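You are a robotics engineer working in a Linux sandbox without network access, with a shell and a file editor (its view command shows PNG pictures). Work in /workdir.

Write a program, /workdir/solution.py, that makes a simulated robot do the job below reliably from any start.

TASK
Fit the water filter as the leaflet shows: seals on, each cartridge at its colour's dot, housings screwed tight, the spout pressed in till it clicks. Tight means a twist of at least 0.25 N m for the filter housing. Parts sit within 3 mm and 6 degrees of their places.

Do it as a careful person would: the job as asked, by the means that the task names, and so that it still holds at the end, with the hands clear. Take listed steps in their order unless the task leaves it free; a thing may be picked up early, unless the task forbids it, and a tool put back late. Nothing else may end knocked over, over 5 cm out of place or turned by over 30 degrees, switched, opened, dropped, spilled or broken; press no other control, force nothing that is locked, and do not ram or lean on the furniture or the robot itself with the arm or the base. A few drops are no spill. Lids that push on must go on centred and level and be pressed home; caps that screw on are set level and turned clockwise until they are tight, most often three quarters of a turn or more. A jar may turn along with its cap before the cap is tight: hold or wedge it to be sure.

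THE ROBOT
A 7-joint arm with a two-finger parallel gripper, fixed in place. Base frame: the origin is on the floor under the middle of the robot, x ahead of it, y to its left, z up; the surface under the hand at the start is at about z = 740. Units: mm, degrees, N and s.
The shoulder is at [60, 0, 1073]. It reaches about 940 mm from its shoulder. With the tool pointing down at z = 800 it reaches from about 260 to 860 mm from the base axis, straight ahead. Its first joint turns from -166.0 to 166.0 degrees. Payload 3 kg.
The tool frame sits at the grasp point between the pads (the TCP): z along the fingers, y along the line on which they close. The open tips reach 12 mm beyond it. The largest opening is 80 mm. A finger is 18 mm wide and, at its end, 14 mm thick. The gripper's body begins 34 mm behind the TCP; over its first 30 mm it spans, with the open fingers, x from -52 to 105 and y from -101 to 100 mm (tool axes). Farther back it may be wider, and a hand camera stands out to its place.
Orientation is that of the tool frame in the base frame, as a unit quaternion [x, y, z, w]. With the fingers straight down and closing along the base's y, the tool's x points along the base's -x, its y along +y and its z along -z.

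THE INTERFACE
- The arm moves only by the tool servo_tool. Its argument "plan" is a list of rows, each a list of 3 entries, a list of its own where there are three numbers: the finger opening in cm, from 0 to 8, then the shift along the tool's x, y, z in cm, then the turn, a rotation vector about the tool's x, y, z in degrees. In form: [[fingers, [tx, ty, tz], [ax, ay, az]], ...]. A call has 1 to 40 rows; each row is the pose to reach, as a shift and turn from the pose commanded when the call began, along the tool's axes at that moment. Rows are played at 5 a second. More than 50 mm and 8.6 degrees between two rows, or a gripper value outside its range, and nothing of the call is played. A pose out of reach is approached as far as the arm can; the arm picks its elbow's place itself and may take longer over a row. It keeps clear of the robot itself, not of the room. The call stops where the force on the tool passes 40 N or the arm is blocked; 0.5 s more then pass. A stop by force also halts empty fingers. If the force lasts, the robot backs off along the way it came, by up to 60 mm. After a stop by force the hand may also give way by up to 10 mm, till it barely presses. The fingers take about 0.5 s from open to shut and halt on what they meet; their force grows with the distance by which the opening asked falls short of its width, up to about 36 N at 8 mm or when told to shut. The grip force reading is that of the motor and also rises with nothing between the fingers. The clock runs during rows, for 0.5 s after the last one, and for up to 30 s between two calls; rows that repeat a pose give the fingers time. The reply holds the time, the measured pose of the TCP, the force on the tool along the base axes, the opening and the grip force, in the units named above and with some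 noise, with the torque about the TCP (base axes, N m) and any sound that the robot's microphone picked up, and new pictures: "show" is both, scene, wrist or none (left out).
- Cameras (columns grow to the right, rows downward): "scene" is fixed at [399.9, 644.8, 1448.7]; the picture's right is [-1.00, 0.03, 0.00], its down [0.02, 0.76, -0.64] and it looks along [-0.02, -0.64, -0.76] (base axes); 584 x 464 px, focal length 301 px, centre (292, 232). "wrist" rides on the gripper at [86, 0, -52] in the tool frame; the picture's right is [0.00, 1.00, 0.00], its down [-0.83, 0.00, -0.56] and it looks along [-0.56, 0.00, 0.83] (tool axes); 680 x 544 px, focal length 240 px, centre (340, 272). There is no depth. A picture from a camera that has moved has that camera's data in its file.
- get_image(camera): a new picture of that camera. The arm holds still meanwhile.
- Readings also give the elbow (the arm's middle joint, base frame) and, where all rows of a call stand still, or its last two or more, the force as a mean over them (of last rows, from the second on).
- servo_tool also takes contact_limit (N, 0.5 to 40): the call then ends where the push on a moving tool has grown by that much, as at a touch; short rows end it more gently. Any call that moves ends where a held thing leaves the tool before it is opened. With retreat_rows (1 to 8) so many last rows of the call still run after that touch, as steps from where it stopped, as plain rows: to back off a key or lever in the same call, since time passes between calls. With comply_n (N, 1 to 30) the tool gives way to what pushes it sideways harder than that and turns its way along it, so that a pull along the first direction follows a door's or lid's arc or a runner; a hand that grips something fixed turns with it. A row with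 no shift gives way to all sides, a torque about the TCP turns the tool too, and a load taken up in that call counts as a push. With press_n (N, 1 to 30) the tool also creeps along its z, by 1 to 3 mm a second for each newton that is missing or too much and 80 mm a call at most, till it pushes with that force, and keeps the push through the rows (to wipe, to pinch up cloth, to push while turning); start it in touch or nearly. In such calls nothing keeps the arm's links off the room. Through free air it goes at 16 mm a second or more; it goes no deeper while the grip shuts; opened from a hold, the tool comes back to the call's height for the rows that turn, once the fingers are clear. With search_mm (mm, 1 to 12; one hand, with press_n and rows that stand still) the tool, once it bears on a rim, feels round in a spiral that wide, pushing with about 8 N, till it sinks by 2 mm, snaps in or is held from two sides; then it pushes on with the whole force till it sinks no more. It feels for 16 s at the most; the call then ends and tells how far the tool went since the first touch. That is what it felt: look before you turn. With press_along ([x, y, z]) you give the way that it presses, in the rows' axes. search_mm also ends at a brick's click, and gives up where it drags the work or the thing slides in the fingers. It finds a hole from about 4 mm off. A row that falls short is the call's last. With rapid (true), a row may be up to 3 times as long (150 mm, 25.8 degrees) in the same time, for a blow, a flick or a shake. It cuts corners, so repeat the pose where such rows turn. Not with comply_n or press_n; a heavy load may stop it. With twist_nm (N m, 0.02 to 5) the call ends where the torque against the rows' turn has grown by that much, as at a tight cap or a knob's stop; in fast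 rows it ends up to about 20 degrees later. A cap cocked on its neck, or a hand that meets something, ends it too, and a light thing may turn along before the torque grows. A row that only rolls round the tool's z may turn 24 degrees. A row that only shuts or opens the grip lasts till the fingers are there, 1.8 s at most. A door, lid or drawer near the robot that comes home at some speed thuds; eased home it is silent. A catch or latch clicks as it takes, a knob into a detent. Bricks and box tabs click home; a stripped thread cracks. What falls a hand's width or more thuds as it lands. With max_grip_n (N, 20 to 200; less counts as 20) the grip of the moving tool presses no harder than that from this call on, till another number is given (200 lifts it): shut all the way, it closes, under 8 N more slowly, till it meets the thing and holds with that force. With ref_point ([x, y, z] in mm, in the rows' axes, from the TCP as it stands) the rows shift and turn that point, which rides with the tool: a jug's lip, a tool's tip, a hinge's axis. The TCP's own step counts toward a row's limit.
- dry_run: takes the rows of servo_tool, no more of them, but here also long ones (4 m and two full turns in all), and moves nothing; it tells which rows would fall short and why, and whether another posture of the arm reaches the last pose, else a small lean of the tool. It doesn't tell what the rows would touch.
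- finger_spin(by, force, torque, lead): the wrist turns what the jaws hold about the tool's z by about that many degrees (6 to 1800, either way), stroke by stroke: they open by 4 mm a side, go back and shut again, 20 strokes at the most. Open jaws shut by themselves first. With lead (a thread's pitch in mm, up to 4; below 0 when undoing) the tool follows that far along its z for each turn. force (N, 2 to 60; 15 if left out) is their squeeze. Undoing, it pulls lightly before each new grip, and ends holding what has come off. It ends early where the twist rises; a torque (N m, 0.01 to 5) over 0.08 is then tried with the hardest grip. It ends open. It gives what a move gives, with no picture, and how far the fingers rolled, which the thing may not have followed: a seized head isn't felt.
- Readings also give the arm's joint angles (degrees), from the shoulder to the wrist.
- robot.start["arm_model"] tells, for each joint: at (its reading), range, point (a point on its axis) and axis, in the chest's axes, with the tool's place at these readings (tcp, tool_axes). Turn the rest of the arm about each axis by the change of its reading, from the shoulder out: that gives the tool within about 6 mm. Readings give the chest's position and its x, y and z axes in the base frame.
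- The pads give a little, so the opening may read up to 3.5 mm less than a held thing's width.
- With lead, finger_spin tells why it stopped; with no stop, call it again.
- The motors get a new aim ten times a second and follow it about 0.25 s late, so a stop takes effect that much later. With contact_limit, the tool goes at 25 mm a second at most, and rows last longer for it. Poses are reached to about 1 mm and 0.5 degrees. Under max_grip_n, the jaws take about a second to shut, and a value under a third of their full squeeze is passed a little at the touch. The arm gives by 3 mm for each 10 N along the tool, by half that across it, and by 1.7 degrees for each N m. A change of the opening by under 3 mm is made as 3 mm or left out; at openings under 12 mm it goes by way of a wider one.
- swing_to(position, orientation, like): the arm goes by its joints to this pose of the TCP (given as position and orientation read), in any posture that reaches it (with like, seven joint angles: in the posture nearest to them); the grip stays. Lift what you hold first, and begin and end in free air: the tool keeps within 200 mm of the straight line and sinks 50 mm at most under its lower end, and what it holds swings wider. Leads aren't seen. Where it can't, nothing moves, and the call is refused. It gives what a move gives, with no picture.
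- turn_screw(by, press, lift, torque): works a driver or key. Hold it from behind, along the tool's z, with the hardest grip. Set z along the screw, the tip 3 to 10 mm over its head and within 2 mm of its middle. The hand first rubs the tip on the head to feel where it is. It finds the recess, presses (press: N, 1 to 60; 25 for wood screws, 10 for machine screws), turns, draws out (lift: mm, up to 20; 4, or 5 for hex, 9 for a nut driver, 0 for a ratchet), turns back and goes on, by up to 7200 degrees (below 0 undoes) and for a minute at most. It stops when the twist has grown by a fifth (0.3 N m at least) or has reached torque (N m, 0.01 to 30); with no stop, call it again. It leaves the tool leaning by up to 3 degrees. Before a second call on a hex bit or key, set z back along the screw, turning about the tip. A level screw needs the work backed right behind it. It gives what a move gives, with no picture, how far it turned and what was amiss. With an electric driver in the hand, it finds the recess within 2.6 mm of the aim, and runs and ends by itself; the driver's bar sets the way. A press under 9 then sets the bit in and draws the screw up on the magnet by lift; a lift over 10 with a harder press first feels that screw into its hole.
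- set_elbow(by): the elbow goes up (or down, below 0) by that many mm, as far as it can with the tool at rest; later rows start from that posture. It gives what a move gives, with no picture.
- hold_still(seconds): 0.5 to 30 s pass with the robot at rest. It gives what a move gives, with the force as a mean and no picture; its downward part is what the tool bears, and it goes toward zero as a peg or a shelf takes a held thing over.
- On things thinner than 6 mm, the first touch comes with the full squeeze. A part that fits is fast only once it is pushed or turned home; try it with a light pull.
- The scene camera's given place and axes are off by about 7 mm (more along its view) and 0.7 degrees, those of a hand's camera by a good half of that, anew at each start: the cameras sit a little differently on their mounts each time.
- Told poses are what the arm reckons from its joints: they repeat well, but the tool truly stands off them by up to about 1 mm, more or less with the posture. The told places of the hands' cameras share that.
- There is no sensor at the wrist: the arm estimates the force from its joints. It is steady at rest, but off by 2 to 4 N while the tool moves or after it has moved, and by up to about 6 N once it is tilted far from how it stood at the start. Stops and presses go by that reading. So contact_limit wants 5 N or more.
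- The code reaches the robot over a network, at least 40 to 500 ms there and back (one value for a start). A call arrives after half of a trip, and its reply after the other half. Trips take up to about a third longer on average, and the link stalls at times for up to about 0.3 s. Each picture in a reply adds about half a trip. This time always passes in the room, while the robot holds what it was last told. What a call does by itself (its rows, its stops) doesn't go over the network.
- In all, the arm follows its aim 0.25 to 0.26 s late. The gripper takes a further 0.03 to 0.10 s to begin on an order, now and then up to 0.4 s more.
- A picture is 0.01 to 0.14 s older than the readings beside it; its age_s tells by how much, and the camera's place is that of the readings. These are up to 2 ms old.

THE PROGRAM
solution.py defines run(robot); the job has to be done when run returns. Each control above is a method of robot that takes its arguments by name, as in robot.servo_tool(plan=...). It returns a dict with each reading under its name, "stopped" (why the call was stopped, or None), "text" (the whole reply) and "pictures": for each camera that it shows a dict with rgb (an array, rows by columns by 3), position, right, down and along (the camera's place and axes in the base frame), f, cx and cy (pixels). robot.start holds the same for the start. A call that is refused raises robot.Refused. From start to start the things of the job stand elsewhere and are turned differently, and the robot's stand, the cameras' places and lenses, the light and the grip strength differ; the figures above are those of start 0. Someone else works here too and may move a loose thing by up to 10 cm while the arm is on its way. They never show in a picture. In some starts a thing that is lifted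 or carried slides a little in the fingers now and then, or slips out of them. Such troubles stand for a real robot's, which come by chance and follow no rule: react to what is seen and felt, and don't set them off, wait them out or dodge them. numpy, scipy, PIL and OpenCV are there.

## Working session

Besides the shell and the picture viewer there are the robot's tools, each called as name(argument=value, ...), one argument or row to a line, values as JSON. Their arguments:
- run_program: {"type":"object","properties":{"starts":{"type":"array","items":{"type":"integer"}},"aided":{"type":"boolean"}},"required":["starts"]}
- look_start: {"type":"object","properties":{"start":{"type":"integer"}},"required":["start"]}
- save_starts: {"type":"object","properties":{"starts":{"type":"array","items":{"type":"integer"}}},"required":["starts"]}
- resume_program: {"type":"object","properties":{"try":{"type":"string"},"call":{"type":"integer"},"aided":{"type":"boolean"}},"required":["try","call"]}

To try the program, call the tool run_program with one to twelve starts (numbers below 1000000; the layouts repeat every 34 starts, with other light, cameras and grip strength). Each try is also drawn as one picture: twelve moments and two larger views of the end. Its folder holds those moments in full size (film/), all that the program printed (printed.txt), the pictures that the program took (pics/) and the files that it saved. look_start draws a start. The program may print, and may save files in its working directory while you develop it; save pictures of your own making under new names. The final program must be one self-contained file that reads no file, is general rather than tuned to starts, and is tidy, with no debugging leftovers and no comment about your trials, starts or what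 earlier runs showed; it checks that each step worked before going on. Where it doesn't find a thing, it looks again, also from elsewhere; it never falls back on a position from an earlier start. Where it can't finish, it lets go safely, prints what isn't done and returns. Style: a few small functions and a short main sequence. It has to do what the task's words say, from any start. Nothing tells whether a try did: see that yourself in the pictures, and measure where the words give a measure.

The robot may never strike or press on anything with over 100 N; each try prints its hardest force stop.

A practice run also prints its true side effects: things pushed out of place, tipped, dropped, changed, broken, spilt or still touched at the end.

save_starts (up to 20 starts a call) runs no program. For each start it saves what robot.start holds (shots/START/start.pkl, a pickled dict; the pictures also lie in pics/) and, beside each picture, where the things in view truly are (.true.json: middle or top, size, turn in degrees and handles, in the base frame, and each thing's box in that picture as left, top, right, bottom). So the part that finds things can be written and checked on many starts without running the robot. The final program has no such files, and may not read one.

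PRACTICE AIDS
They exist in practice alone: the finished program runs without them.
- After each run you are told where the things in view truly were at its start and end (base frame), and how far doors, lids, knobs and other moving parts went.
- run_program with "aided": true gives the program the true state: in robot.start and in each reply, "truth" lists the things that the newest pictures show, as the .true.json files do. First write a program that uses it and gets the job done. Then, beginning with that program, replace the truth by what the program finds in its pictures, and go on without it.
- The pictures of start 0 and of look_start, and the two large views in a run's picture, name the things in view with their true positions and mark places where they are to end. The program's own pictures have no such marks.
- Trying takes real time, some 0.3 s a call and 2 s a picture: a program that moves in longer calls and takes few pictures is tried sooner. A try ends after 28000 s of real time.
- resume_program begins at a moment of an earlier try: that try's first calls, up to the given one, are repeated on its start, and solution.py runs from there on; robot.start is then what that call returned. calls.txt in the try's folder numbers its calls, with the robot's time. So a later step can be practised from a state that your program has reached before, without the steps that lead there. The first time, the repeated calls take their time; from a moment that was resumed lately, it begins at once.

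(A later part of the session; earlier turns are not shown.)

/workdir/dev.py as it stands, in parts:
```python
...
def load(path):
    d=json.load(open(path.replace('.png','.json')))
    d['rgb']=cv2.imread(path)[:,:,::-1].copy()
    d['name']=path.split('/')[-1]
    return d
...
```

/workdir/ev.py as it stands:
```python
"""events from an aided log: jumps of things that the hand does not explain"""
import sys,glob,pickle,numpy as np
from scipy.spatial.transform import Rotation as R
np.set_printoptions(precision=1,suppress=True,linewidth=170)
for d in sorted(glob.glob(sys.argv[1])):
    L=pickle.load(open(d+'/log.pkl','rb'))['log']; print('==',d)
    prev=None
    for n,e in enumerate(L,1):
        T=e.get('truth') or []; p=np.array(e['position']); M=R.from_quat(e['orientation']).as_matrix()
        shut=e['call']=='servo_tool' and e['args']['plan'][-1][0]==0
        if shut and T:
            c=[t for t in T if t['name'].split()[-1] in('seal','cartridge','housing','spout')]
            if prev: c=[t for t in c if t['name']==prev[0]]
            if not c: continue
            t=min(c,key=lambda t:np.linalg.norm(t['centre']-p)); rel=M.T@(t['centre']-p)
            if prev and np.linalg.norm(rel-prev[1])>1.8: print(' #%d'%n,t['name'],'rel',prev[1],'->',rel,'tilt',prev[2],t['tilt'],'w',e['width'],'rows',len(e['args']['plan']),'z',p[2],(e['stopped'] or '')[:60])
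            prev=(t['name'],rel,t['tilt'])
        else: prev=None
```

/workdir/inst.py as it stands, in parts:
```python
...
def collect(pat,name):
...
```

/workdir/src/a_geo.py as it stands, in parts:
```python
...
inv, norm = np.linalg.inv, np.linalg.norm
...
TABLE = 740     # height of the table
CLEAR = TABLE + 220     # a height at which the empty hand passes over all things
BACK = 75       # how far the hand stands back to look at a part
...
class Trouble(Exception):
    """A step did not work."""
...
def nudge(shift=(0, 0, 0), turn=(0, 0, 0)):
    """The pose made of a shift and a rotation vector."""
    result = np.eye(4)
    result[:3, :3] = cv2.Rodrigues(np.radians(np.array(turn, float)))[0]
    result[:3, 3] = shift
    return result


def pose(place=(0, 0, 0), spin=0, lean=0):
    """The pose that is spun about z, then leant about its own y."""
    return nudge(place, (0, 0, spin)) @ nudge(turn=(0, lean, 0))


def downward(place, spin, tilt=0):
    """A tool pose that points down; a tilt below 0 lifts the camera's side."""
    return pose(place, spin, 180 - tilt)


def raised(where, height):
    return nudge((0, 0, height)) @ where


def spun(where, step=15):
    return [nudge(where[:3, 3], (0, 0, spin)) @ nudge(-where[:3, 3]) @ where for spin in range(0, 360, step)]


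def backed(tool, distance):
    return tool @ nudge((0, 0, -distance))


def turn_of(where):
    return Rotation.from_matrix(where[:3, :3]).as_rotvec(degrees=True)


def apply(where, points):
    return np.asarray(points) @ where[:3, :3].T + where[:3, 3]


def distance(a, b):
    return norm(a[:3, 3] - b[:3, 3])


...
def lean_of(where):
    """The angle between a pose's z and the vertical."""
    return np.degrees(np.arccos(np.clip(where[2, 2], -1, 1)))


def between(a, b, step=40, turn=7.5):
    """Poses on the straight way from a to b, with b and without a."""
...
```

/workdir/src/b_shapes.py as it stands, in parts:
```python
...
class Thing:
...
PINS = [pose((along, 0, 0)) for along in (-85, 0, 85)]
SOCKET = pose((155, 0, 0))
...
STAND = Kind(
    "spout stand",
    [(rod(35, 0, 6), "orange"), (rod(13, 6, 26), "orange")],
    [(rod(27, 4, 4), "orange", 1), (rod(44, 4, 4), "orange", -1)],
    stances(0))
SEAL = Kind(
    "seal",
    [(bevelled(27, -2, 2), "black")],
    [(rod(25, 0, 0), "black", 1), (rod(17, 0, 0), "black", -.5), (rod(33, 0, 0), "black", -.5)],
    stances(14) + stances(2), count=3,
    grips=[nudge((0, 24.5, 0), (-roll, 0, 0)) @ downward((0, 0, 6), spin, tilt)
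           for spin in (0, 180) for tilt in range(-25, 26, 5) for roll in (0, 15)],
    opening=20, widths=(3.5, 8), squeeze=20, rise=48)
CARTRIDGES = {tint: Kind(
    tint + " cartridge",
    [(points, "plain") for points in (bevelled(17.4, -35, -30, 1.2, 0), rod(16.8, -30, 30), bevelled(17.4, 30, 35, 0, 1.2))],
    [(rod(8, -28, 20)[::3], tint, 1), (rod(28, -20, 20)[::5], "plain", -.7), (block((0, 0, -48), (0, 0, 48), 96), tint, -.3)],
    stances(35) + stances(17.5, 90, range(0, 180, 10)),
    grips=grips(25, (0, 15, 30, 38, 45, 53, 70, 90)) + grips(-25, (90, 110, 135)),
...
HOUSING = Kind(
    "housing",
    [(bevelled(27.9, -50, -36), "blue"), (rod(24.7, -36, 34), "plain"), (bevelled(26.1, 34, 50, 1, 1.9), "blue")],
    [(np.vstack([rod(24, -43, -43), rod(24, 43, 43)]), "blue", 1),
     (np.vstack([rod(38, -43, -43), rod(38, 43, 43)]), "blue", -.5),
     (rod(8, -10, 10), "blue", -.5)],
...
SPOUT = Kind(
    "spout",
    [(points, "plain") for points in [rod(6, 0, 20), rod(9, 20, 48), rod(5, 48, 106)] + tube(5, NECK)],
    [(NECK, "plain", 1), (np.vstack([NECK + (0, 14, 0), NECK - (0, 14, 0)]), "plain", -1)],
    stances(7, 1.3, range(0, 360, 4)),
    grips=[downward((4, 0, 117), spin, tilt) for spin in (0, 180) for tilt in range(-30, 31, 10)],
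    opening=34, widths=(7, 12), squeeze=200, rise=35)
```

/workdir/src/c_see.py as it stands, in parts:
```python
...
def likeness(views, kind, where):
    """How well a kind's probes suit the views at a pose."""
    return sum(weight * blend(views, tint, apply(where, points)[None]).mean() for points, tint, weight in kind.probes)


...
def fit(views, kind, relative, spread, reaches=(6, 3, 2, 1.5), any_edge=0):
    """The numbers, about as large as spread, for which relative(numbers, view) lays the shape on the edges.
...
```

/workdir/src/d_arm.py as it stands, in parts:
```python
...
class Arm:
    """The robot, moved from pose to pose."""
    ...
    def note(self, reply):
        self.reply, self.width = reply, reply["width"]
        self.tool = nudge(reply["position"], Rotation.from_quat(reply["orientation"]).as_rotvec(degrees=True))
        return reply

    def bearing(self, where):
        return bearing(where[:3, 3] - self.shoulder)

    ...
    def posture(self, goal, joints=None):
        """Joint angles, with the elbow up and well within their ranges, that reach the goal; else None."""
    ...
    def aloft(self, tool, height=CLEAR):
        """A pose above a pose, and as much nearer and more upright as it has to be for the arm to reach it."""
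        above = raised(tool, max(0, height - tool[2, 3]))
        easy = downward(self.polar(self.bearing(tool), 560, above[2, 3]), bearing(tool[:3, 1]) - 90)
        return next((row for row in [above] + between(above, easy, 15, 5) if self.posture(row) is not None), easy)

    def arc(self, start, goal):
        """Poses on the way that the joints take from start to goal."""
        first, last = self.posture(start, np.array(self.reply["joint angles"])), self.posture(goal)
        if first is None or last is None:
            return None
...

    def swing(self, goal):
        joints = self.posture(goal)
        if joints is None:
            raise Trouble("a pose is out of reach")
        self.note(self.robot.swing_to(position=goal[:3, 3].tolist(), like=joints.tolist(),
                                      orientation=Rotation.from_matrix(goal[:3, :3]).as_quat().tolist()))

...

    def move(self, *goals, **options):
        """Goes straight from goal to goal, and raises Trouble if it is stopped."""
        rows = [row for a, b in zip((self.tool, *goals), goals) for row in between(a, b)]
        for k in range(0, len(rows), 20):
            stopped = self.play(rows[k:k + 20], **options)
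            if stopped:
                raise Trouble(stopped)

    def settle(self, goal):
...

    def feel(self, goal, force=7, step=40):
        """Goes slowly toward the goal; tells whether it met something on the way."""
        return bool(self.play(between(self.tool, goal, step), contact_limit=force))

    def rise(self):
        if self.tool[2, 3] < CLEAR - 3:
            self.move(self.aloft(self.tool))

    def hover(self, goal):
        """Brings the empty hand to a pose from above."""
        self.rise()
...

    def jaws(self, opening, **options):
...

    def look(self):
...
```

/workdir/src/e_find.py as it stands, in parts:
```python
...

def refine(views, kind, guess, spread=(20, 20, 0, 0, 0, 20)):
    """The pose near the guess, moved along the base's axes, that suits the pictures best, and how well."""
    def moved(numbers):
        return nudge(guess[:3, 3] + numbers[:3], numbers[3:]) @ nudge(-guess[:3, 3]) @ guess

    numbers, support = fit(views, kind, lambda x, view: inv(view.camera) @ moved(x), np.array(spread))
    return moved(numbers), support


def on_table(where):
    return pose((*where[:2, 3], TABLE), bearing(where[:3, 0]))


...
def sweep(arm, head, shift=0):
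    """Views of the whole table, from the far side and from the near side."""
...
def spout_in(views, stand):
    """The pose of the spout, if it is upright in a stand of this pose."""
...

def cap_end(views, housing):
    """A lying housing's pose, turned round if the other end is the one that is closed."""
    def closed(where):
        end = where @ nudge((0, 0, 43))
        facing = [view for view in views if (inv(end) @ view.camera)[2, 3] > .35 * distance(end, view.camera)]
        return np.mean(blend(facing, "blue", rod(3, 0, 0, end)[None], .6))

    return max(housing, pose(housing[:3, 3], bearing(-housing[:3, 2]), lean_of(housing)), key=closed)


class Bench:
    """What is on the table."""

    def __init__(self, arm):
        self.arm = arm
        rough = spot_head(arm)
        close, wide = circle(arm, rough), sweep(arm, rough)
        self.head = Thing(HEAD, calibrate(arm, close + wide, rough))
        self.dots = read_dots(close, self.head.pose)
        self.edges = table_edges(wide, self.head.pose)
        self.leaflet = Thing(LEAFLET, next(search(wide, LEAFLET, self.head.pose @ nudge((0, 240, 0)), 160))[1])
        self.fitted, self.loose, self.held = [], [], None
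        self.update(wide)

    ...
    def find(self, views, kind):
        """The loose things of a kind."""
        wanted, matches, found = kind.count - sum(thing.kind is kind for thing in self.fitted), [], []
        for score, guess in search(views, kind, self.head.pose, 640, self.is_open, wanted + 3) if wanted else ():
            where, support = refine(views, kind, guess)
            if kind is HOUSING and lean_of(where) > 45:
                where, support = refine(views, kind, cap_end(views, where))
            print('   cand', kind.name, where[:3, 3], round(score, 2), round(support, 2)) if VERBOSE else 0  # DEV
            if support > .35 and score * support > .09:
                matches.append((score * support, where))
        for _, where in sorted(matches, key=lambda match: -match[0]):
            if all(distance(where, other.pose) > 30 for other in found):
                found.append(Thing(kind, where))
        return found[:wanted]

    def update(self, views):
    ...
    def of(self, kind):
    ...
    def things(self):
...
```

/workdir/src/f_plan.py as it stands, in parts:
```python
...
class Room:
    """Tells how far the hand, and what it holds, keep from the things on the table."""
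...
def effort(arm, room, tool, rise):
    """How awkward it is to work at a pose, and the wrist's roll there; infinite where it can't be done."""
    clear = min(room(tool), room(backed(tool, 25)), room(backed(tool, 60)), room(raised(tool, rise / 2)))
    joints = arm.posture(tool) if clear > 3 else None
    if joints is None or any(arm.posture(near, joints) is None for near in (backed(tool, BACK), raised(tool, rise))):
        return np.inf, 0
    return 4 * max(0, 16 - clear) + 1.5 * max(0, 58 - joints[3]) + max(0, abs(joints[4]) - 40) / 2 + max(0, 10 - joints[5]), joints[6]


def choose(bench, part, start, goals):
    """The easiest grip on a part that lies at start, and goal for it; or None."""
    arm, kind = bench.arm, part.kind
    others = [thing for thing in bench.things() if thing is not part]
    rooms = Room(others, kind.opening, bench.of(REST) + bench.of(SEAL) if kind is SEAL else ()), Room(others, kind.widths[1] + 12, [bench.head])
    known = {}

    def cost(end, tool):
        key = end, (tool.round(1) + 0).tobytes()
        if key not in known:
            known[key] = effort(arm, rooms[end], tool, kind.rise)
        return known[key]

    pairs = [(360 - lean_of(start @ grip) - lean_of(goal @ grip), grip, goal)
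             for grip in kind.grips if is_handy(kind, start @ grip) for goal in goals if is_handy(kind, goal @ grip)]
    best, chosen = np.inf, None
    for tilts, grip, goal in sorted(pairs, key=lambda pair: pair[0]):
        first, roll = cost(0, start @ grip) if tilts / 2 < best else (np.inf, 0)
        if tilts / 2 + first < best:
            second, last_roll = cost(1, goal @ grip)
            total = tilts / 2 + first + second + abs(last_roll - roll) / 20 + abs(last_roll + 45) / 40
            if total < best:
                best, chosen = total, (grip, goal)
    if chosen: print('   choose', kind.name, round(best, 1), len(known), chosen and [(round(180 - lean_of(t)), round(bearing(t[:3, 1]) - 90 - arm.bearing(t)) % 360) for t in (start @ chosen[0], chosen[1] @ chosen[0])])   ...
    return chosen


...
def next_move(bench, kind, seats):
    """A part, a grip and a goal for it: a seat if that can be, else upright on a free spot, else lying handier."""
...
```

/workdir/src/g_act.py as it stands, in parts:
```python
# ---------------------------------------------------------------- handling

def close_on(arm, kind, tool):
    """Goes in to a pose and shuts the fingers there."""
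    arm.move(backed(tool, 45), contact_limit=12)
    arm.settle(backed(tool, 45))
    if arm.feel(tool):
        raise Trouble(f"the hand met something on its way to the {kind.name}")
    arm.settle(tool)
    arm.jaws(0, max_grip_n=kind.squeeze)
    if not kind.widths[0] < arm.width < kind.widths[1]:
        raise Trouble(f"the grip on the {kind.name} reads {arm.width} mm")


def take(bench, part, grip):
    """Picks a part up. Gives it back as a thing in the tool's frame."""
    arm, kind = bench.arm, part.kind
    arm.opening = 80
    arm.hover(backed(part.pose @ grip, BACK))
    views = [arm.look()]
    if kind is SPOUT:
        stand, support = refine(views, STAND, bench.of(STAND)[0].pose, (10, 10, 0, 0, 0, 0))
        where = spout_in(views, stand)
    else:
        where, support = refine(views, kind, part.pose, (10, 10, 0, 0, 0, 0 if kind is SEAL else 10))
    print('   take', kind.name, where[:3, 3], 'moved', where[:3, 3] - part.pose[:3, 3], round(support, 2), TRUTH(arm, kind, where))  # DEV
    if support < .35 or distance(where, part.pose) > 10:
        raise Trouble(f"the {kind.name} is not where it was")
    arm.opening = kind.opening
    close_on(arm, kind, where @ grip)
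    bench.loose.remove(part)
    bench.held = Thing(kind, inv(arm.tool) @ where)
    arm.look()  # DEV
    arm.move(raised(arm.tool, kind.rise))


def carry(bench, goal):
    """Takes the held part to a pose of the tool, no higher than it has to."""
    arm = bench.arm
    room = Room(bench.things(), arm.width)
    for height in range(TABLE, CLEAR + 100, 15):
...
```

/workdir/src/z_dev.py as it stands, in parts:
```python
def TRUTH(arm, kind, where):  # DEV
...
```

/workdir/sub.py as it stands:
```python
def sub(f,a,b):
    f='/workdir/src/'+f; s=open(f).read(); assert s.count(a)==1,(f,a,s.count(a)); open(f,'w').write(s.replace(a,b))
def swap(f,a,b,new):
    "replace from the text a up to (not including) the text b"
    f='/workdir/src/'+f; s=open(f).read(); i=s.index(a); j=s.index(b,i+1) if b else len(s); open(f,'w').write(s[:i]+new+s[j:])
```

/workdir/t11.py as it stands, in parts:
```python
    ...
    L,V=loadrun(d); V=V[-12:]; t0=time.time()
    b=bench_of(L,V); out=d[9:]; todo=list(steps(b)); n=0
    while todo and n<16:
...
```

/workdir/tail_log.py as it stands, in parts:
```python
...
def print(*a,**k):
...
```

```bash
cd /workdir && cat > t28.py <<'EOF'
from inst import *
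for name,h in (('seal',32),('cartridge',81),('housing',85)):
  R=[];E=[]
  for d in sorted(glob.glob('runs/017_start*')):
    H=pickle.load(open(d+'/log.pkl','rb'))['state']['head']
    for tag,nm,t,v,w in collect(d,name):
        if tag!='seated': continue
        kind={'housing':HOUSING,'seal':SEAL}.get(name) or CARTRIDGES[t['name'].split()[0]]
        seats=[raised(H@p,h) for p in PINS]; seat=min(seats,key=lambda s:distance(s,w))
        if distance(seat,w)>15: continue
        def ins(seat):
            x,s=fit([v],kind,lambda x,view: inv(view.camera)@seat@nudge(x[:3],x[3:]),np.array([.7,.7,5,8 if name=='seal' else 1,8 if name=='seal' else 1,0]),(10,6,3,2,1.5),.3)
            return x[2],norm(x[3:5]),s,likeness([v],kind,seat)
        R.append((*ins(seat),t['centre'][2]-740-h,t['tilt']))
        for s in seats:
            if distance(s,seat)<100 and not any(x['name'].endswith(name) and norm(x['centre']-s[:3,3])<20 for x in v.truth): E.append(ins(s))
  R=np.array(R); E=np.array(E); ok=R[:,4]<1
  print(name,ok.sum(),'min',R[ok].min(0),'max',R[ok].max(0)); print(R[~ok]); print(' empty',len(E),E.min(0),E.max(0))
EOF
python t28.py
```

```text
seal 15 min [-1.22  0.38  0.73  0.38  0.    0.  ] max [1.03 3.41 0.93 0.54 0.   0.  ]
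[[ 8.04 18.63  1.    0.43  9.   20.  ]
 [ 6.31 11.84  0.89  0.21  7.   13.  ]
 [ 6.95 12.95  0.89  0.25  8.   15.  ]
 [ 7.49 16.18  1.    0.39  8.   18.  ]
 [ 7.99 15.83  0.93  0.18  8.   17.  ]]
 empty 14 [-7.03  2.45  0.14 -0.  ] [ 7.16 13.68  0.37  0.  ]
cartridge 39 min [-1.02  0.04  0.03 -0.66  0.    0.  ] max [1.74 0.52 0.92 0.24 0.   0.  ]
[]
 empty 14 [-8.47  0.06  0.07 -0.58] [5.35 2.08 0.34 0.21]
housing 18 min [-0.74  0.13  0.71  0.07  0.    0.  ] max [0.48 0.85 0.84 0.26 0.   0.  ]
[]
 empty 12 [-6.02  0.09  0.03 -0.02] [3.61 2.48 0.31 0.18]
```

```bash
cd /workdir && python - <<'EOF'
from sub import *
# ---- shapes
sub('b_shapes.py','downward((0, 0, 6), spin, tilt)\n','downward((0, 0, 9), spin, tilt)\n')
sub('b_shapes.py','''grips=[downward((4, 0, 117), spin, tilt) for spin in (0, 180) for tilt in range(-30, 31, 10)],
    opening=34,''','''grips=[downward((30, 0, 136), spin, tilt) for spin in (0, 180) for tilt in range(-30, 31, 10)],
    opening=44,''')
# ---- arm
swap('d_arm.py','    def swing(','    def move(','''    def call(self, control, **arguments):
        """Uses one of the robot's controls. Gives why it stopped, or None."""
        try:
            return self.note(getattr(self.robot, control)(**arguments))["stopped"]
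        except self.robot.Refused as refusal:
            raise Trouble(refusal) from refusal

    def swing(self, goal):
        joints, orientation = self.posture(goal), Rotation.from_matrix(goal[:3, :3]).as_quat()
        if joints is None:
            raise Trouble("a pose is out of reach")
        stopped = self.call("swing_to", position=goal[:3, 3].tolist(), orientation=orientation.tolist(), like=joints.tolist())
        if stopped:
            raise Trouble(stopped)

    def play(self, poses, **options):
        ways = [inv(self.tool) @ goal for goal in poses]
        plan = [[self.opening / 10, (way[:3, 3] / 10).tolist(), turn_of(way).tolist()] for way in ways]
        return self.call("servo_tool", plan=plan, **options)

''')
swap('d_arm.py','    def feel(','    def rise(','''    def feel(self, goal):
        """Goes toward the goal, slowly at the end, till it meets something. Tells whether it did."""
        rows = between(self.tool, goal, 1.5)
        return bool(self.play(rows[-9::-12][::-1] + rows[-8:], contact_limit=7))

    def press(self, force, poses=None, **options):
        """Presses straight down, on the spot unless poses are given."""
        self.play(poses or [self.tool] * 10, press_n=force, press_along=(-self.tool[2, :3]).tolist(), **options)

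''')
# ---- find
swap('e_find.py','def refine(','def on_table','''def refine(views, kind, guess, spread, **options):
    """The pose near the guess, moved along the base's axes, that suits the pictures best, and how well."""
    def moved(numbers):
        return nudge(guess[:3, 3] + numbers[:3], numbers[3:]) @ nudge(-guess[:3, 3]) @ guess

    numbers, support = fit(views, kind, lambda x, view: inv(view.camera) @ moved(x), np.array(spread), **options)
    return moved(numbers), support


def locate(views, kind, guess):
    """The same for a loose thing, which may be the other way round or, if nothing else suits, lean on something."""
    turned = pose(guess[:3, 3], bearing(-guess[:3, 2]), lean_of(guess)) if 45 < lean_of(guess) < 135 else guess @ pose(lean=180)
    spin = 0 if kind is SEAL else 20
    fits = [refine(views, kind, start, (20, 20, 0, 0, 0, spin)) for start in ([guess, turned] if kind is HOUSING else [guess])]
    where, support = max(fits, key=lambda found: found[1])
    if support < .6 and kind.grips:
        leaning, better = refine(views, kind, where, (20, 20, 10, 15, 15, spin))
        if better > support + .15:
            return leaning, better
    return where, support


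''')
swap('e_find.py','def cap_end(','class Bench','')
sub('e_find.py','''            where, support = refine(views, kind, guess)
            if kind is HOUSING and lean_of(where) > 45:
                where, support = refine(views, kind, cap_end(views, where))
''','''            where, support = locate(views, kind, guess)
''')
# ---- plan
sub('f_plan.py','''    clear = min(room(tool), room(backed(tool, 25)), room(backed(tool, 60)), room(raised(tool, rise / 2)))
''','''    look = backed(tool, BACK)
    clear = min(map(room, (tool, backed(tool, 25), backed(tool, 50), look, raised(look, 60), raised(tool, rise / 2))))
''')
sub('f_plan.py','(backed(tool, BACK), raised(tool, rise))','(look, raised(tool, rise))')
sub('f_plan.py','''    pairs = [(360''','''    turns = range(0, 360, 45) if kind is SEAL and start[2, 3] < TABLE + 8 else [0]
    pairs = [(360''')
sub('f_plan.py','''for grip in kind.grips if is_handy''','''for grip in (pose(spin=turn) @ grip for turn in turns for grip in kind.grips) if is_handy''')
swap('g_act.py','# ---','',r'''# ---------------------------------------------------------------- handling

def close_on(arm, kind, tool):
    """Goes in to a pose and shuts the fingers there."""
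    arm.opening = kind.opening
    arm.move(backed(tool, 45), contact_limit=12)
    arm.settle(backed(tool, 45))
    if not arm.feel(tool):
        arm.settle(tool)
    if distance(arm.tool, tool) > 4:
        raise Trouble(f"the hand met something on its way to the {kind.name}")
    arm.jaws(0, max_grip_n=kind.squeeze)
    if not kind.widths[0] < arm.width < kind.widths[1]:
        raise Trouble(f"the grip on the {kind.name} reads {arm.width} mm")


def take(bench, part, grip):
    """Has a close look at a part and picks it up."""
    arm, kind = bench.arm, part.kind
    arm.opening = 80
    arm.hover(backed(part.pose @ grip, BACK))
    views = [arm.look()]
    if kind is SPOUT:
        stand, support = locate(views, STAND, bench.of(STAND)[0].pose)
        where = spout_in(views, stand)
    else:
        where, support = locate(views, kind, part.pose)
    print('   take', kind.name, where[:3, 3], 'moved', where[:3, 3] - part.pose[:3, 3], round(support, 2), TRUTH(arm, kind, where))  # DEV
    if support < .45 or distance(where, part.pose) > 10 or where[:3, 2] @ part.pose[:3, 2] < .9:
        raise Trouble(f"the {kind.name} is not where it was")
    part.pose = where
    close_on(arm, kind, where @ grip)
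    bench.loose.remove(part)
    bench.held = Thing(kind, inv(arm.tool) @ where)
    arm.move(raised(arm.tool, kind.rise))


def carry(bench, goal):
    """Takes the held part to a pose of the tool, no higher than it has to."""
    arm = bench.arm
    room = Room(bench.things(), arm.width)
    for height in range(TABLE, CLEAR + 100, 15):
        way = arm.arc(arm.aloft(arm.tool, height), arm.aloft(goal, height))
        if way and all(room(row, bench.held) > 12 for a, b in zip(way, way[1:]) for row in between(a, b, 15, 5)):
            print('   carry at', height)  # DEV
            return arm.move(*way, goal)
    raise Trouble("there is no free way for the part")


def measure_held(bench):
    """Looks at how the part sits in the fingers, as it may have slid."""
    held = bench.held
    if held.kind is SPOUT:
        bench.arm.look()  # DEV
        return
    numbers, support = fit([bench.arm.look()], held.kind, lambda x, view: inv(view.camera) @ view.tool @ nudge(x[:3], x[3:]) @ held.pose,
                           np.array([6, .7, 6, 8 if held.kind is SEAL else .7, 8, 1]), (30, 30, 20, 12, 7, 4, 2, 1.5), any_edge=.3)
    print('   held', numbers, round(support, 2), TRUTH(bench.arm, held.kind, bench.arm.tool @ held.pose), TRUTH(bench.arm, held.kind, bench.arm.tool @ nudge(numbers[:3], numbers[3:]) @ held.pose))  # DEV
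    if support > .55:
        held.pose = nudge(numbers[:3], numbers[3:]) @ held.pose


def lower(bench, goal, search=False):
    """Carries the held part over a pose and sets it down there; if it bears on a rim, it may search for the way in."""
    arm, held = bench.arm, bench.held
    carry(bench, raised(goal, held.kind.rise) @ inv(held.pose))
    for reach in (5, 9, 12):
        measure_held(bench)
        tool = goal @ inv(held.pose)
        arm.settle(raised(tool, held.kind.rise))
        arm.feel(raised(tool, -4))
        print('   lowered', (arm.tool - tool)[:3, 3], arm.reply['force'], TRUTH(arm, held.kind, arm.tool @ held.pose))  # DEV
        if search and (arm.tool - tool)[2, 3] > 3 and arm.width > held.kind.widths[0]:
            arm.press(10, search_mm=reach)
            print('   searched', (arm.tool - tool)[:3, 3], arm.reply['text'][:300], TRUTH(arm, held.kind, arm.tool @ held.pose))  # DEV
        if arm.width < held.kind.widths[0]:
            raise Trouble(f"the {held.kind.name} slipped out of the fingers")
        if (arm.tool - tool)[2, 3] < 3:
            return
        arm.move(raised(arm.tool, (raised(tool, held.kind.rise) - arm.tool)[2, 3]))
    raise Trouble(f"the {held.kind.name} does not go down to its place")


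def release(bench):
    arm = bench.arm
    arm.jaws(min(80, arm.width + 16))
    bench.held = None
    arm.move(backed(arm.tool, BACK))


def bring(bench, kind, seats):
    """Sets a part of a kind down at one of the seats, after standing it up if need be. The fingers stay shut."""
    for _ in range(4):
        part, grip, goal = next_move(bench, kind, seats)
        seated = any(goal is seat for seat in seats)
        take(bench, part, grip)
        bench.origin = part.pose
        lower(bench, goal, seated and kind is not SEAL)
        if seated:
            return
        release(bench)
        bench.loose.append(Thing(kind, goal))
    raise Trouble(f"the {kind.name} can't be taken upright")


def let_go(bench):
    """Frees the hand and takes it up. What it still holds goes back to where it was, or is eased down on the spot."""
    arm = bench.arm
    arm.play([arm.tool] * 5)
    if bench.held and arm.width > bench.held.kind.widths[0]:
        try:
            arm.move(raised(arm.tool, 20))
            lower(bench, bench.origin, bench.held.kind is SPOUT)
        except Trouble:
            arm.feel(raised(arm.tool, TABLE + 12 - arm.tool[2, 3]))
    release(bench)
    arm.opening = 80
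    arm.rise()


# ---------------------------------------------------------------- the steps

def over(arm, seat, height):
    """A handy pose for the tool, pointing down over a seat."""
    return downward(apply(seat, (0, 0, height)), arm.bearing(seat) + 45)


def inspect(bench, kind, seat):
    """Looks whether a part is at its seat at all, and whether it is home there."""
    sway = 8 if kind is SEAL else 1
    where, support = refine([bench.arm.look()], kind, seat, (.7, .7, 5, sway, sway, 0), reaches=(10, 6, 3, 2, 1.5), any_edge=.3)
    print('   inspect', kind.name, (where - seat)[:3, 3], round(lean_of(where), 1), round(support, 2), TRUTH(bench.arm, kind, seat))  # DEV
    return support > .55, support > .55 and distance(where, seat) < 2.5 and lean_of(where) < 6


def is_there(bench, kind, seat):
    """Whether a part has come to its seat before; that is looked into only if one is missing from the table."""
    if len(bench.of(kind)) + sum(thing.kind is kind for thing in bench.fitted) == kind.count:
        return False
    bench.arm.hover(over(bench.arm, seat, 110))
    return inspect(bench, kind, seat)[0]


def put_seal(bench, kind, seat):
    """Lets a seal drop round its boss and, if it hangs, works it down with the finger tips."""
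    arm = bench.arm
    if not is_there(bench, kind, seat):
        bring(bench, kind, spun(raised(seat, 20)))
        arm.opening = 12
        arm.play([nudge((arm.tool - seat)[:3, 3] * (1, 1, 0) / 8) @ arm.tool] * 4)
        bench.held = None
        arm.move(raised(arm.tool, 25))
        arm.opening = 80
        arm.move(backed(arm.tool, 50))
    for spin in (0, 60, -60):
        there, home = inspect(bench, kind, seat)
        if home or not there:
            return home
        tool = over(arm, seat, 14) @ pose(spin=spin)
        arm.opening = 47
        arm.hover(raised(tool, 45))
        arm.settle(raised(tool, 45))
        arm.feel(tool)
        print('   pushed', (arm.tool - tool)[:3, 3], TRUTH(arm, kind, seat))  # DEV
        arm.press(8, [arm.tool @ pose(spin=turn) for turn in (0, 10, 20, 10, 0, -10, -20, -10, 0)])
        print('   pressed', (arm.tool - tool)[:3, 3], TRUTH(arm, kind, seat))  # DEV
        release(bench)
    return inspect(bench, kind, seat)[1]


def put_cartridge(bench, kind, seat):
    if not is_there(bench, kind, seat):
        bring(bench, kind, spun(seat))
        release(bench)
    return inspect(bench, kind, seat)[1]


def put_housing(bench, kind, seat):
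    """Sets a housing on its thread and screws it down till it is tight."""
    arm = bench.arm
    if not is_there(bench, kind, seat):
        bring(bench, kind, spun(raised(seat, 6)))
    if bench.held and lean_of(arm.tool) < 177:
        release(bench)
    if not bench.held:
        arm.hover(over(arm, seat, 95))
        close_on(arm, kind, over(arm, seat, 45))
    bench.held = None
    tight = any("torque" in (arm.call("finger_spin", by=400, force=20, torque=.4, lead=3) or "") for _ in range(4))
    arm.opening = 72
    arm.move(backed(arm.tool, BACK))
    return tight and inspect(bench, kind, seat)[1]


def put_spout(bench, kind, seat):
    """Puts the spout in its socket and presses ever harder till it clicks."""
    arm = bench.arm
    bring(bench, kind, [seat])
    for force in (15, 20, 25, 30):
        arm.press(force)
        print('   press', force, arm.tool[:3, 3], arm.reply.get('heard'), arm.reply['force'], TRUTH(arm, kind, seat))  # DEV
        if arm.reply.get("heard"):
            release(bench)
            return True
    return False


def steps(bench):
    """The leaflet's steps, each a list of jobs: what does the job, the kind of part and its seat."""
    head = bench.head.pose
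    pins = [head @ pin for pin in PINS]
    return [[(put_seal, SEAL, raised(pin, 32)) for pin in pins],
            [(put_cartridge, CARTRIDGES[tint], raised(pin, 81)) for pin, tint in zip(pins, bench.dots)],
            [(put_housing, HOUSING, raised(pin, 85)) for pin in pins],
            [(put_spout, SPOUT, head @ SOCKET @ pose((0, 0, 30), -90))]]


def work_through(bench, jobs):
    """Does the jobs of a step. After a failure it looks over the table anew, and that job waits till last."""
    for shift in (0, 8, -8, 16, -16, 0):
        try:
            while jobs:
                put, kind, seat = jobs[0]
                print(f'[{len(_LOG)}]', kind.name)  # DEV
                if not put(bench, kind, seat):
                    raise Trouble(f"the {kind.name} is not home")
                bench.fitted.append(Thing(kind, seat))
                jobs.pop(0)
            return
        except Trouble as trouble:
            print(f"Trying again: {trouble}")
            bench.arm.look()  # DEV
            jobs.append(jobs.pop(0))
            let_go(bench)
            bench.update(sweep(bench.arm, bench.head.pose, shift))
    raise Trouble("too many tries failed")


def run(robot):
    arm, left = Arm(robot), ["seals", "cartridges", "housings", "spout"]
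    try:
        bench = Bench(arm)
        _STATE.update(head=bench.head.pose, mount=arm.mount)  # DEV
        for jobs in steps(bench):
            work_through(bench, jobs)
            left.pop(0)
        arm.rise()
    except Trouble as trouble:
        print(f"Not done: {', '.join(left)} ({trouble})")
''')
sub('e_find.py','self.fitted, self.loose, self.held = [], [], None','self.fitted, self.loose, self.held, self.origin = [], [], None, None')
EOF
sed -i 's/todo=list(steps(b))/todo=[(k,s,p) for st in steps(b) for p,k,s in st]/' t11.py; ./build.sh && python t10.py 'runs/015_*' && python t11.py 'runs/015_start3'
```

```text
start0 12 ['w', 'b', 'o'] [ 24. 192.]  set:1.0 spd:0.3 sel:1.0 sel:1.0 sel:1.5 hog:0.6/0 hog:0.2/-0 hog:0.2/1 whe:0.5 ble:1.1 ore:1.0 spt:0.9/2 6.3s
start1 12 ['w', 'b', 'o'] [ 64. 200.]  set:2.1 spd:2.5 sel:1.9 sel:1.9 sel:2.3 hog:1.4/0 hog:2.0/0 hog:2.0/-0 whe:0.9 ble:1.9 ore:1.0 spt:3.0/4 6.6s
start13 12 ['w', 'b', 'o'] [ 32. 196.]  set:2.0 spd:2.6 sel:1.5 sel:1.3 sel:1.6 hog:2.5/0 hog:1.3/-0 hog:2.7/0 whe:1.9 ble:1.0 ore:2.0 spt:3.7/2 6.6s
start2 12 ['w', 'b', 'o'] [ 20. 188.]  set:0.7 spd:0.3 sel:1.0 sel:0.6 sel:1.3 hog:0.8/-0 hog:0.3/-0 hog:0.5 whe:0.2 ble:0.9 ore:0.4 spt:1.1/-1 6.5s
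start3 12 ['w', 'b', 'o'] [ 76. 184.]  set:1.1 spd:0.6 sel:1.1 sel:1.0 sel:1.1 hog:0.8/-0 hog:0.8/-0 hog:0.7/-0 whe:0.6 ble:1.6 ore:0.5 spt:1.0/3 6.6s
start30 12 ['w', 'b', 'o'] [-20. 192.]  set:1.6 spd:0.1 sel:1.6 sel:1.7 sel:0.9 hog:1.1/-1 hog:1.1/0 hog:0.5 whe:0.9 ble:0.8 ore:1.4 spt:2.2/-2 6.3s
start31 12 ['w', 'b', 'o'] [ 12. 188.]  set:0.6 spd:0.5 sel:1.2 sel:1.3 sel:0.8 hog:0.4/-0 hog:0.7/-1 hog:0.7/0 whe:0.4 ble:1.5 ore:0.4 spt:2.4/4 7.0s
start4 12 ['w', 'b', 'o'] [ 36. 188.]  set:1.2 spd:1.4 sel:1.5 sel:1.5 sel:1.8 hog:0.6/-0 hog:0.7 hog:1.0/0 whe:1.0 ble:1.4 ore:1.0 spt:0.9/1 7.5s
start3 |sea 37.8 92 [(18,151),(18,133)] |sea 12.7 82 [(10,153),(10,151)] |sea 12.8 82 [(10,159),(10,158)] |whi 0.4 48 [(0,35),(0,42)] |bla 20.4 120 [(15,178),(15,168)] |ora 0.3 48 [(0,43),(0,40)] |hou 5.4 40 [(1,164),(1,110)] |hou 72.0 76 [(36,294),(55,117)] |hou 0.1 48 [(0,42),(0,42)] |hou 41.5 34 [(1,86),(1,74)] |hou 52.2 148 [(46,67),(45,102)] |hou 0.4 48 [(0,42),(0,48)] |hou 7.3 42 [(1,15),(1,105)] |hou 56.6 148 [(46,294),(45,112)] |hou 0.3 48 [(0,37),(0,40)] |spo 6.9 4 [(1,81),(0,346)] 48.7s
```

run_program(
  starts=[0,5,6,9,10,11],
  aided=true,
)

```text
start 0: the program ran to its end; ended at 395 s after 218 calls; force stops 0; side effects: wf seal0 on the floor; picture: runs/019_start0/film.png
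truly, at the start (base frame, mm): black seal middle [727.0, 327.0, 754.0], turned -81.0 degrees; white cartridge middle [641.0, 460.0, 775.0], turned 84.0 degrees; black seal middle [739.0, 247.0, 754.0], turned -81.0 degrees; black cartridge middle [596.0, 398.0, 775.0], turned 103.0 degrees; black seal middle [751.0, 168.0, 754.0], turned -81.0 degrees; orange cartridge middle [423.0, 302.0, 775.0], turned -91.0 degrees; filter housing middle [455.0, -57.0, 767.0], turned 119.0 degrees; filter housing middle [633.0, -210.0, 767.0], turned -90.0 degrees; filter housing middle [710.0, -90.0, 767.0], turned -6.0 degrees; spout middle [774.0, 0.0, 818.0], turned 1.0 degrees
truly, at the end (base frame, mm): white cartridge middle [641.0, 460.0, 775.0], turned 84.0 degrees; black seal middle [638.0, 106.0, 772.0], turned -90.0 degrees; black cartridge middle [596.0, 398.0, 775.0], turned 103.0 degrees; black seal middle [637.0, 190.0, 772.0], turned -71.0 degrees; orange cartridge middle [423.0, 302.0, 775.0], turned -91.0 degrees; filter housing middle [633.0, -210.0, 767.0], turned -90.0 degrees; filter housing middle [710.0, -90.0, 767.0], turned -6.0 degrees; spout middle [774.0, 0.0, 818.0], turned 1.0 degrees; seal rest middle [739.0, 248.0, 746.0], turned -81.0 degrees
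Trying again: the seal is not home
Trying again: no seal was found
Trying again: no seal was found
Trying again: no seal was found
Trying again: no seal was found
Trying again: no seal was found
Not done: seals, cartridges, housings, spout (too many tries failed)

start 5: the program ran to its end; ended at 1251 s after 567 calls; force stops 0; side effects: none; picture: runs/019_start5/film.png
truly, at the start (base frame, mm): black seal middle [822.0, 184.0, 754.0], turned -90.0 degrees; white cartridge middle [705.0, 335.0, 775.0], turned -96.0 degrees; black seal middle [822.0, 104.0, 754.0], turned -90.0 degrees; black cartridge middle [577.0, 238.0, 775.0], turned -109.0 degrees; black seal middle [822.0, 24.0, 754.0], turned -90.0 degrees; orange cartridge middle [518.0, 158.0, 775.0], turned 160.0 degrees; filter housing middle [553.0, -242.0, 767.0], turned 40.0 degrees; filter housing middle [769.0, -383.0, 767.0], turned -15.0 degrees; filter housing middle [768.0, -263.0, 767.0], turned 48.0 degrees; spout middle [802.0, -145.0, 818.0], turned 7.0 degrees
truly, at the end (base frame, mm): black seal middle [688.0, -45.0, 772.0], turned -103.0 degrees; white cartridge middle [688.0, 125.0, 821.0], turned -105.0 degrees; black seal middle [689.0, 126.0, 772.0], turned -73.0 degrees; black cartridge middle [688.0, 40.0, 821.0], turned -130.0 degrees; black seal middle [688.0, 40.0, 772.0], turned -91.0 degrees; orange cartridge middle [688.0, -45.0, 821.0], turned 146.0 degrees; filter housing middle [688.0, 125.0, 825.0], turned -48.0 degrees; filter housing middle [688.0, 40.0, 825.0], turned -49.0 degrees; filter housing middle [688.0, -45.0, 825.0], turned -101.0 degrees; spout middle [808.0, -184.0, 748.0], turned -167.0 degrees
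Trying again: the housing is not where it was
Trying again: the spout does not go down to its place
Trying again: the grip on the spout reads 0.0 mm
Trying again: the grip on the spout reads 0.0 mm
Trying again: the grip on the spout reads 0.0 mm
Trying again: the grip on the spout reads 0.0 mm
Trying again: the grip on the spout reads 0.0 mm
Not done: spout (too many tries failed)

start 6: the program ran to its end; ended at 547 s after 251 calls; force stops 0; side effects: none; picture: runs/019_start6/film.png
truly, at the start (base frame, mm): black seal middle [757.0, 302.0, 754.0], turned -102.0 degrees; white cartridge middle [584.0, 498.0, 775.0], turned -155.0 degrees; black seal middle [740.0, 223.0, 754.0], turned -102.0 degrees; black cartridge middle [650.0, 447.0, 775.0], turned 179.0 degrees; black seal middle [724.0, 145.0, 754.0], turned -102.0 degrees; orange cartridge middle [575.0, 337.0, 775.0], turned 25.0 degrees; filter housing middle [557.0, -144.0, 767.0], turned -14.0 degrees; filter housing middle [676.0, -221.0, 767.0], turned 76.0 degrees; filter housing middle [688.0, -94.0, 790.0], turned -92.0 degrees; spout middle [752.0, -34.0, 818.0], turned 11.0 degrees
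truly, at the end (base frame, mm): black seal middle [638.0, 105.0, 772.0], turned -123.0 degrees; white cartridge middle [638.0, 276.0, 821.0], turned -176.0 degrees; black seal middle [638.0, 274.0, 772.0], turned -90.0 degrees; black cartridge middle [638.0, 190.0, 821.0], turned 159.0 degrees; black seal middle [638.0, 190.0, 772.0], turned -105.0 degrees; orange cartridge middle [575.0, 337.0, 775.0], turned 25.0 degrees; filter housing middle [557.0, -144.0, 767.0], turned -14.0 degrees; filter housing middle [676.0, -221.0, 767.0], turned 76.0 degrees; filter housing middle [688.0, -94.0, 790.0], turned -92.0 degrees; spout middle [752.0, -34.0, 818.0], turned 11.0 degrees; seal rest middle [740.0, 223.0, 746.0], turned -102.0 degrees
Trying again: the orange cartridge is not where it was
Trying again: the orange cartridge is not where it was
Trying again: the orange cartridge is not where it was
Trying again: the orange cartridge is not where it was
Trying again: the orange cartridge is not where it was
Trying again: the orange cartridge is not where it was
Not done: cartridges, housings, spout (too many tries failed)

start 9: the program ran to its end; ended at 998 s after 402 calls; force stops 0; side effects: none; picture: runs/019_start9/film.png
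truly, at the start (base frame, mm): black seal middle [738.0, 476.0, 754.0], turned -96.0 degrees; white cartridge middle [436.0, 483.0, 775.0], turned -35.0 degrees; black seal middle [729.0, 396.0, 754.0], turned -96.0 degrees; black cartridge middle [659.0, 505.0, 775.0], turned 21.0 degrees; black seal middle [721.0, 317.0, 754.0], turned -96.0 degrees; orange cartridge middle [519.0, 362.0, 775.0], turned -170.0 degrees; filter housing middle [555.0, 69.0, 767.0], turned -171.0 degrees; filter housing middle [524.0, -74.0, 767.0], turned 154.0 degrees; filter housing middle [723.0, -26.0, 790.0], turned -70.0 degrees; spout middle [757.0, 97.0, 818.0], turned 11.0 degrees
truly, at the end (base frame, mm): black seal middle [638.0, 204.0, 772.0], turned -112.0 degrees; white cartridge middle [638.0, 376.0, 821.0], turned -51.0 degrees; black seal middle [637.0, 375.0, 772.0], turned -87.0 degrees; black cartridge middle [638.0, 291.0, 821.0], turned 14.0 degrees; black seal middle [638.0, 291.0, 772.0], turned -120.0 degrees; orange cartridge middle [638.0, 206.0, 821.0], turned -106.0 degrees; filter housing middle [638.0, 290.0, 825.0], turned -53.0 degrees; filter housing middle [638.0, 205.0, 825.0], turned -35.0 degrees; filter housing middle [638.0, 375.0, 825.0], turned -30.0 degrees; spout middle [610.0, 135.0, 841.0], turned -90.0 degrees; spout stand middle [750.0, 125.0, 754.0], turned -79.0 degrees; leaflet middle [925.0, 255.0, 873.0], turned -87.0 degrees; seal rest middle [729.0, 395.0, 746.0], turned -96.0 degrees
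Trying again: the seal is not home
Trying again: stopped in row 5: the held thing left the tool; the commanded pose is now the measured one

start 10: the program ran to its end; ended at 993 s after 396 calls; force stops 0; side effects: none; picture: runs/019_start10/film.png
truly, at the start (base frame, mm): black seal middle [730.0, 307.0, 754.0], turned -80.0 degrees; white cartridge middle [637.0, 493.0, 775.0], turned -125.0 degrees; black seal middle [745.0, 228.0, 754.0], turned -80.0 degrees; black cartridge middle [702.0, 401.0, 775.0], turned 42.0 degrees; black seal middle [759.0, 150.0, 754.0], turned -80.0 degrees; orange cartridge middle [512.0, 414.0, 775.0], turned -48.0 degrees; filter housing middle [515.0, -66.0, 767.0], turned -24.0 degrees; filter housing middle [563.0, -202.0, 767.0], turned -156.0 degrees; filter housing middle [743.0, -127.0, 767.0], turned -39.0 degrees; spout middle [732.0, 10.0, 818.0], turned 6.0 degrees; spout stand middle [729.0, 40.0, 754.0], turned -84.0 degrees; seal rest middle [745.0, 228.0, 746.0], turned -80.0 degrees
truly, at the end (base frame, mm): black seal middle [638.0, 276.0, 772.0], turned -120.0 degrees; white cartridge middle [638.0, 275.0, 821.0], turned -143.0 degrees; black seal middle [638.0, 189.0, 772.0], turned -89.0 degrees; black cartridge middle [638.0, 190.0, 821.0], turned 28.0 degrees; black seal middle [638.0, 104.0, 772.0], turned -76.0 degrees; orange cartridge middle [638.0, 105.0, 821.0], turned -86.0 degrees; filter housing middle [638.0, 105.0, 825.0], turned -178.0 degrees; filter housing middle [638.0, 275.0, 825.0], turned -52.0 degrees; filter housing middle [638.0, 190.0, 825.0], turned -37.0 degrees; spout middle [610.0, 35.0, 841.0], turned -90.0 degrees; spout stand middle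 [729.0, 39.0, 754.0], turned -83.0 degrees; seal rest middle [745.0, 228.0, 746.0], turned -80.0 degrees; leaflet middle [922.0, 185.0, 873.0], turned -91.0 degrees
Trying again: stopped in row 3: the held thing left the tool; the commanded pose is now the measured one
Trying again: stopped in row 3: the held thing left the tool; the commanded pose is now the measured one

start 11: the program ran to its end; ended at 881 s after 409 calls; force stops 1, the hardest at 40 N; side effects: none; picture: runs/019_start11/film.png
truly, at the start (base frame, mm): black seal middle [846.0, -197.0, 754.0], turned -128.0 degrees; white cartridge middle [833.0, 28.0, 775.0], turned 25.0 degrees; black seal middle [797.0, -260.0, 754.0], turned -128.0 degrees; black cartridge middle [848.0, -98.0, 775.0], turned -129.0 degrees; black seal middle [747.0, -323.0, 754.0], turned -128.0 degrees; orange cartridge middle [671.0, 19.0, 775.0], turned 52.0 degrees; filter housing middle [509.0, -252.0, 767.0], turned -121.0 degrees; filter housing middle [394.0, -408.0, 767.0], turned -84.0 degrees; filter housing middle [562.0, -477.0, 790.0], turned -118.0 degrees; spout middle [642.0, -419.0, 818.0], turned -47.0 degrees
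truly, at the end (base frame, mm): black seal middle [752.0, -151.0, 772.0], turned -174.0 degrees; white cartridge middle [752.0, -150.0, 821.0], turned 14.0 degrees; black seal middle [691.0, -210.0, 772.0], turned -134.0 degrees; black cartridge middle [692.0, -211.0, 821.0], turned -147.0 degrees; black seal middle [631.0, -271.0, 772.0], turned -132.0 degrees; orange cartridge middle [632.0, -271.0, 821.0], turned 24.0 degrees; filter housing middle [509.0, -252.0, 767.0], turned -121.0 degrees; filter housing middle [631.0, -271.0, 825.0], turned -105.0 degrees; filter housing middle [752.0, -151.0, 825.0], turned -88.0 degrees; spout middle [642.0, -419.0, 818.0], turned -47.0 degrees
Trying again: the seal does not go down to its place
Trying again: the housing is not where it was
Trying again: there is no way to take the housing
Trying again: there is no way to take the housing
Trying again: there is no way to take the housing
Trying again: there is no way to take the housing
Trying again: there is no way to take the housing
Not done: housings, spout (too many tries failed)
```

```bash
cd /workdir; python ev.py 'runs/019*' | cut -c1-150; cut -c1-150 runs/019_start0/dbg.txt | grep -v 'changed by as' | head -14; echo; for s in 9 11; do grep -B7 -m1 Trying runs/019_start$s/dbg.txt | cut -c1-150; echo; done
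```

```text
== runs/019_start0
== runs/019_start10
 #201 filter housing rel [32.6 -0.3 23.2] -> [-16.9  48.4  98.3] tilt 91 91 w 0.0 rows 3 z 856.8 stopped in row 3: the held thing left the tool; the c
 #202 filter housing rel [-16.9  48.4  98.3] -> [-17.3  61.6  97.9] tilt 91 91 w 0.0 rows 2 z 856.7 
 #290 filter housing rel [-40.5   0.1   0.9] -> [-40.5  -0.1   4.2] tilt 91 87 w 51.6 rows 3 z 856.4 
 #296 filter housing rel [-39.7  -0.1   4.7] -> [-40.3  -0.5   0.4] tilt 85 91 w 51.6 rows 13 z 768.3 
 #332 filter housing rel [ 0.4  0.1 39.5] -> [  1.1  -0.9 129.1] tilt 0 0 w 0.0 rows 3 z 919.1 stopped in row 3: the held thing left the tool; the com
 #393 spout rel [ 0.4 -0.4 65.2] -> [ 1.7 -1.1 61.8] tilt 0 1 w 7.8 rows 10 z 902.8 
 #394 spout rel [ 1.7 -1.1 61.8] -> [ 1.1  0.  60.4] tilt 1 0 w 7.8 rows 10 z 901.4 
== runs/019_start11
== runs/019_start5
 #385 spout rel [ 0.4 -0.4 65.6] -> [-0.1  2.6 63.9] tilt 0 3 w 8.2 rows 10 z 923.9 
 #392 spout rel [ 0.   1.6 63.7] -> [ 1.7  4.  61.8] tilt 3 4 w 8.2 rows 10 z 921.8 
 #399 spout rel [ 1.4  4.8 60.9] -> [ 2.6  6.  59.6] tilt 5 6 w 8.2 rows 10 z 920.6 
 #404 spout rel [ 2.4  3.5 59.6] -> [ 4.1 -1.  59.1] tilt 4 1 w 8.0 rows 20 z 918.2 
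 #410 spout rel [ 3.7 -0.7 59.5] -> [-0.   1.2 59.2] tilt 1 4 w 8.0 rows 10 z 896.2 
 #417 spout rel [-0.4  2.8 59.9] -> [-4.1  4.2 59.5] tilt 4 8 w 8.0 rows 10 z 894.4 
 #418 spout rel [-4.1  4.2 59.5] -> [-2.7  2.2 59.7] tilt 8 6 w 7.8 rows 1 z 912.6 
 #423 spout rel [-3.7  2.3 60.4] -> [ -4.6 -21.3  54.9] tilt 6 22 w 9.0 rows 10 z 856.3 stopped in row 10: it sank and bears again, or is held from 
== runs/019_start6
== runs/019_start9
 #165 orange cartridge rel [ 0.8 -0.1 25.2] -> [-137.3   76.9  175.8] tilt 0 90 w 11.0 rows 11 z 934.4 stopped in row 5: the held thing left the tool;
 #262 filter housing rel [42.8  0.   0.4] -> [42.8 -1.  16. ] tilt 91 98 w 55.5 rows 3 z 858.7 
 #263 filter housing rel [42.8 -1.  16. ] -> [41.3 -0.5 24. ] tilt 98 108 w 54.5 rows 11 z 857.5 
 #267 filter housing rel [41.  -0.8 24.3] -> [43.8 -0.4 11.3] tilt 108 91 w 54.2 rows 13 z 778.9 stopped in row 7: the force on the tool changed by as
 #400 spout rel [ 0.6 -0.7 64.3] -> [ 0.9 -1.  60.2] tilt 1 0 w 8.0 rows 10 z 901.2 
calib [-1.56 -1.6   0.23  0.51 -2.31 -0.69 -0.15  0.22 -0.21] 0.92
[30] seal
   choose seal 3.2 26 [(0, 164), (0, 157)]
   take seal [727.31 326.63 754.  ] moved [1.24 0.63 0.  ] 0.82 T[-0.3  0.4  0. ] tilt 0/0
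   carry at 740
   held [-0.05  0.32  1.46  1.26 -1.14 -0.01] 1.0 T[ 0.  -0.3  0.6] tilt 0/0 T[ 0.3 -0.2  1.6] tilt 0/2
   lowered [ 0.26  0.39 -3.45] [2.8, -2.8, 0.8] T[ 0.  -0.6  1.5] tilt 2/0
   inspect seal [-0.41 -0.19  6.77] 9.4 0.26 T[-0.6 34.7 92. ] tilt 2/0
Trying again: the seal is not home
   #59 swing_to [ 725.   217.9 1030.2] 79.9 None thud, thud
   #60 servo_tool [ 725.3  218.9 1029.9] 79.9 None thud
   #61 swing_to [ 733.5 -190.8 1030.2] 79.9 None thud
[68] seal
   inspect seal [-0.12  0.28  2.11] 2.6 0.24 

[69] seal
   choose seal 49.3 116 [(15, 320), (15, 328)]
   take seal [737.73 475.14 754.  ] moved [ 0.22 -0.64  0.  ] 0.55 T[0.3 0.9 0. ] tilt 0/0
   carry at 740
   held [-0.12 -0.7   1.09 -0.2   0.45 -0.03] 0.85 T[-0.9 -0.1  0.2] tilt 1/0 T[-0.8  0.2  1.3] tilt 1/0
   lowered [-0.07 -0.04 -3.83] [0.7, 0.6, 0.6] T[-0.5  0.8  1.9] tilt 1/0
   inspect seal [0.15 0.2  2.9 ] 2.1 0.2 T[-0.5 85.8  0. ] tilt 0/0
Trying again: the seal is not home

   lowered [ 0.17 -0.   12.85] [1.4, -2.6, 0.1] T[-0.5  0.2  0.2] tilt 2/0
   held [-0.26 -0.    0.48  0.44  0.23 -0.04] 1.0 T[-0.3  0.1  0.1] tilt 2/0 T[-0.4 -0.1  0.4] tilt 2/1
   #45 servo_tool [ 726.5 -155.3  812.9] 5.8 stopped in row 4: the force on the tool changed by as much as was asked; the commanded pos 
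   lowered [ 0.13  0.52 12.46] [0.6, -1.9, 0.7] T[-0.4 -0.5  0.4] tilt 1/0
   held [ 0.17 -0.05 -0.05  0.07 -0.   -0.13] 1.0 T[-0.6  0.2  0.7] tilt 1/0 T[-0.6  0.3  0.6] tilt 1/0
   #51 servo_tool [ 726.6 -155.4  804. ] 5.8 stopped in row 8: the force on the tool changed by as much as was asked; the commanded pos 
   lowered [0.31 0.28 3.64] [1.6, -2.2, 0.8] T[-0.6  0.   0.5] tilt 2/0
Trying again: the seal does not go down to its place
```

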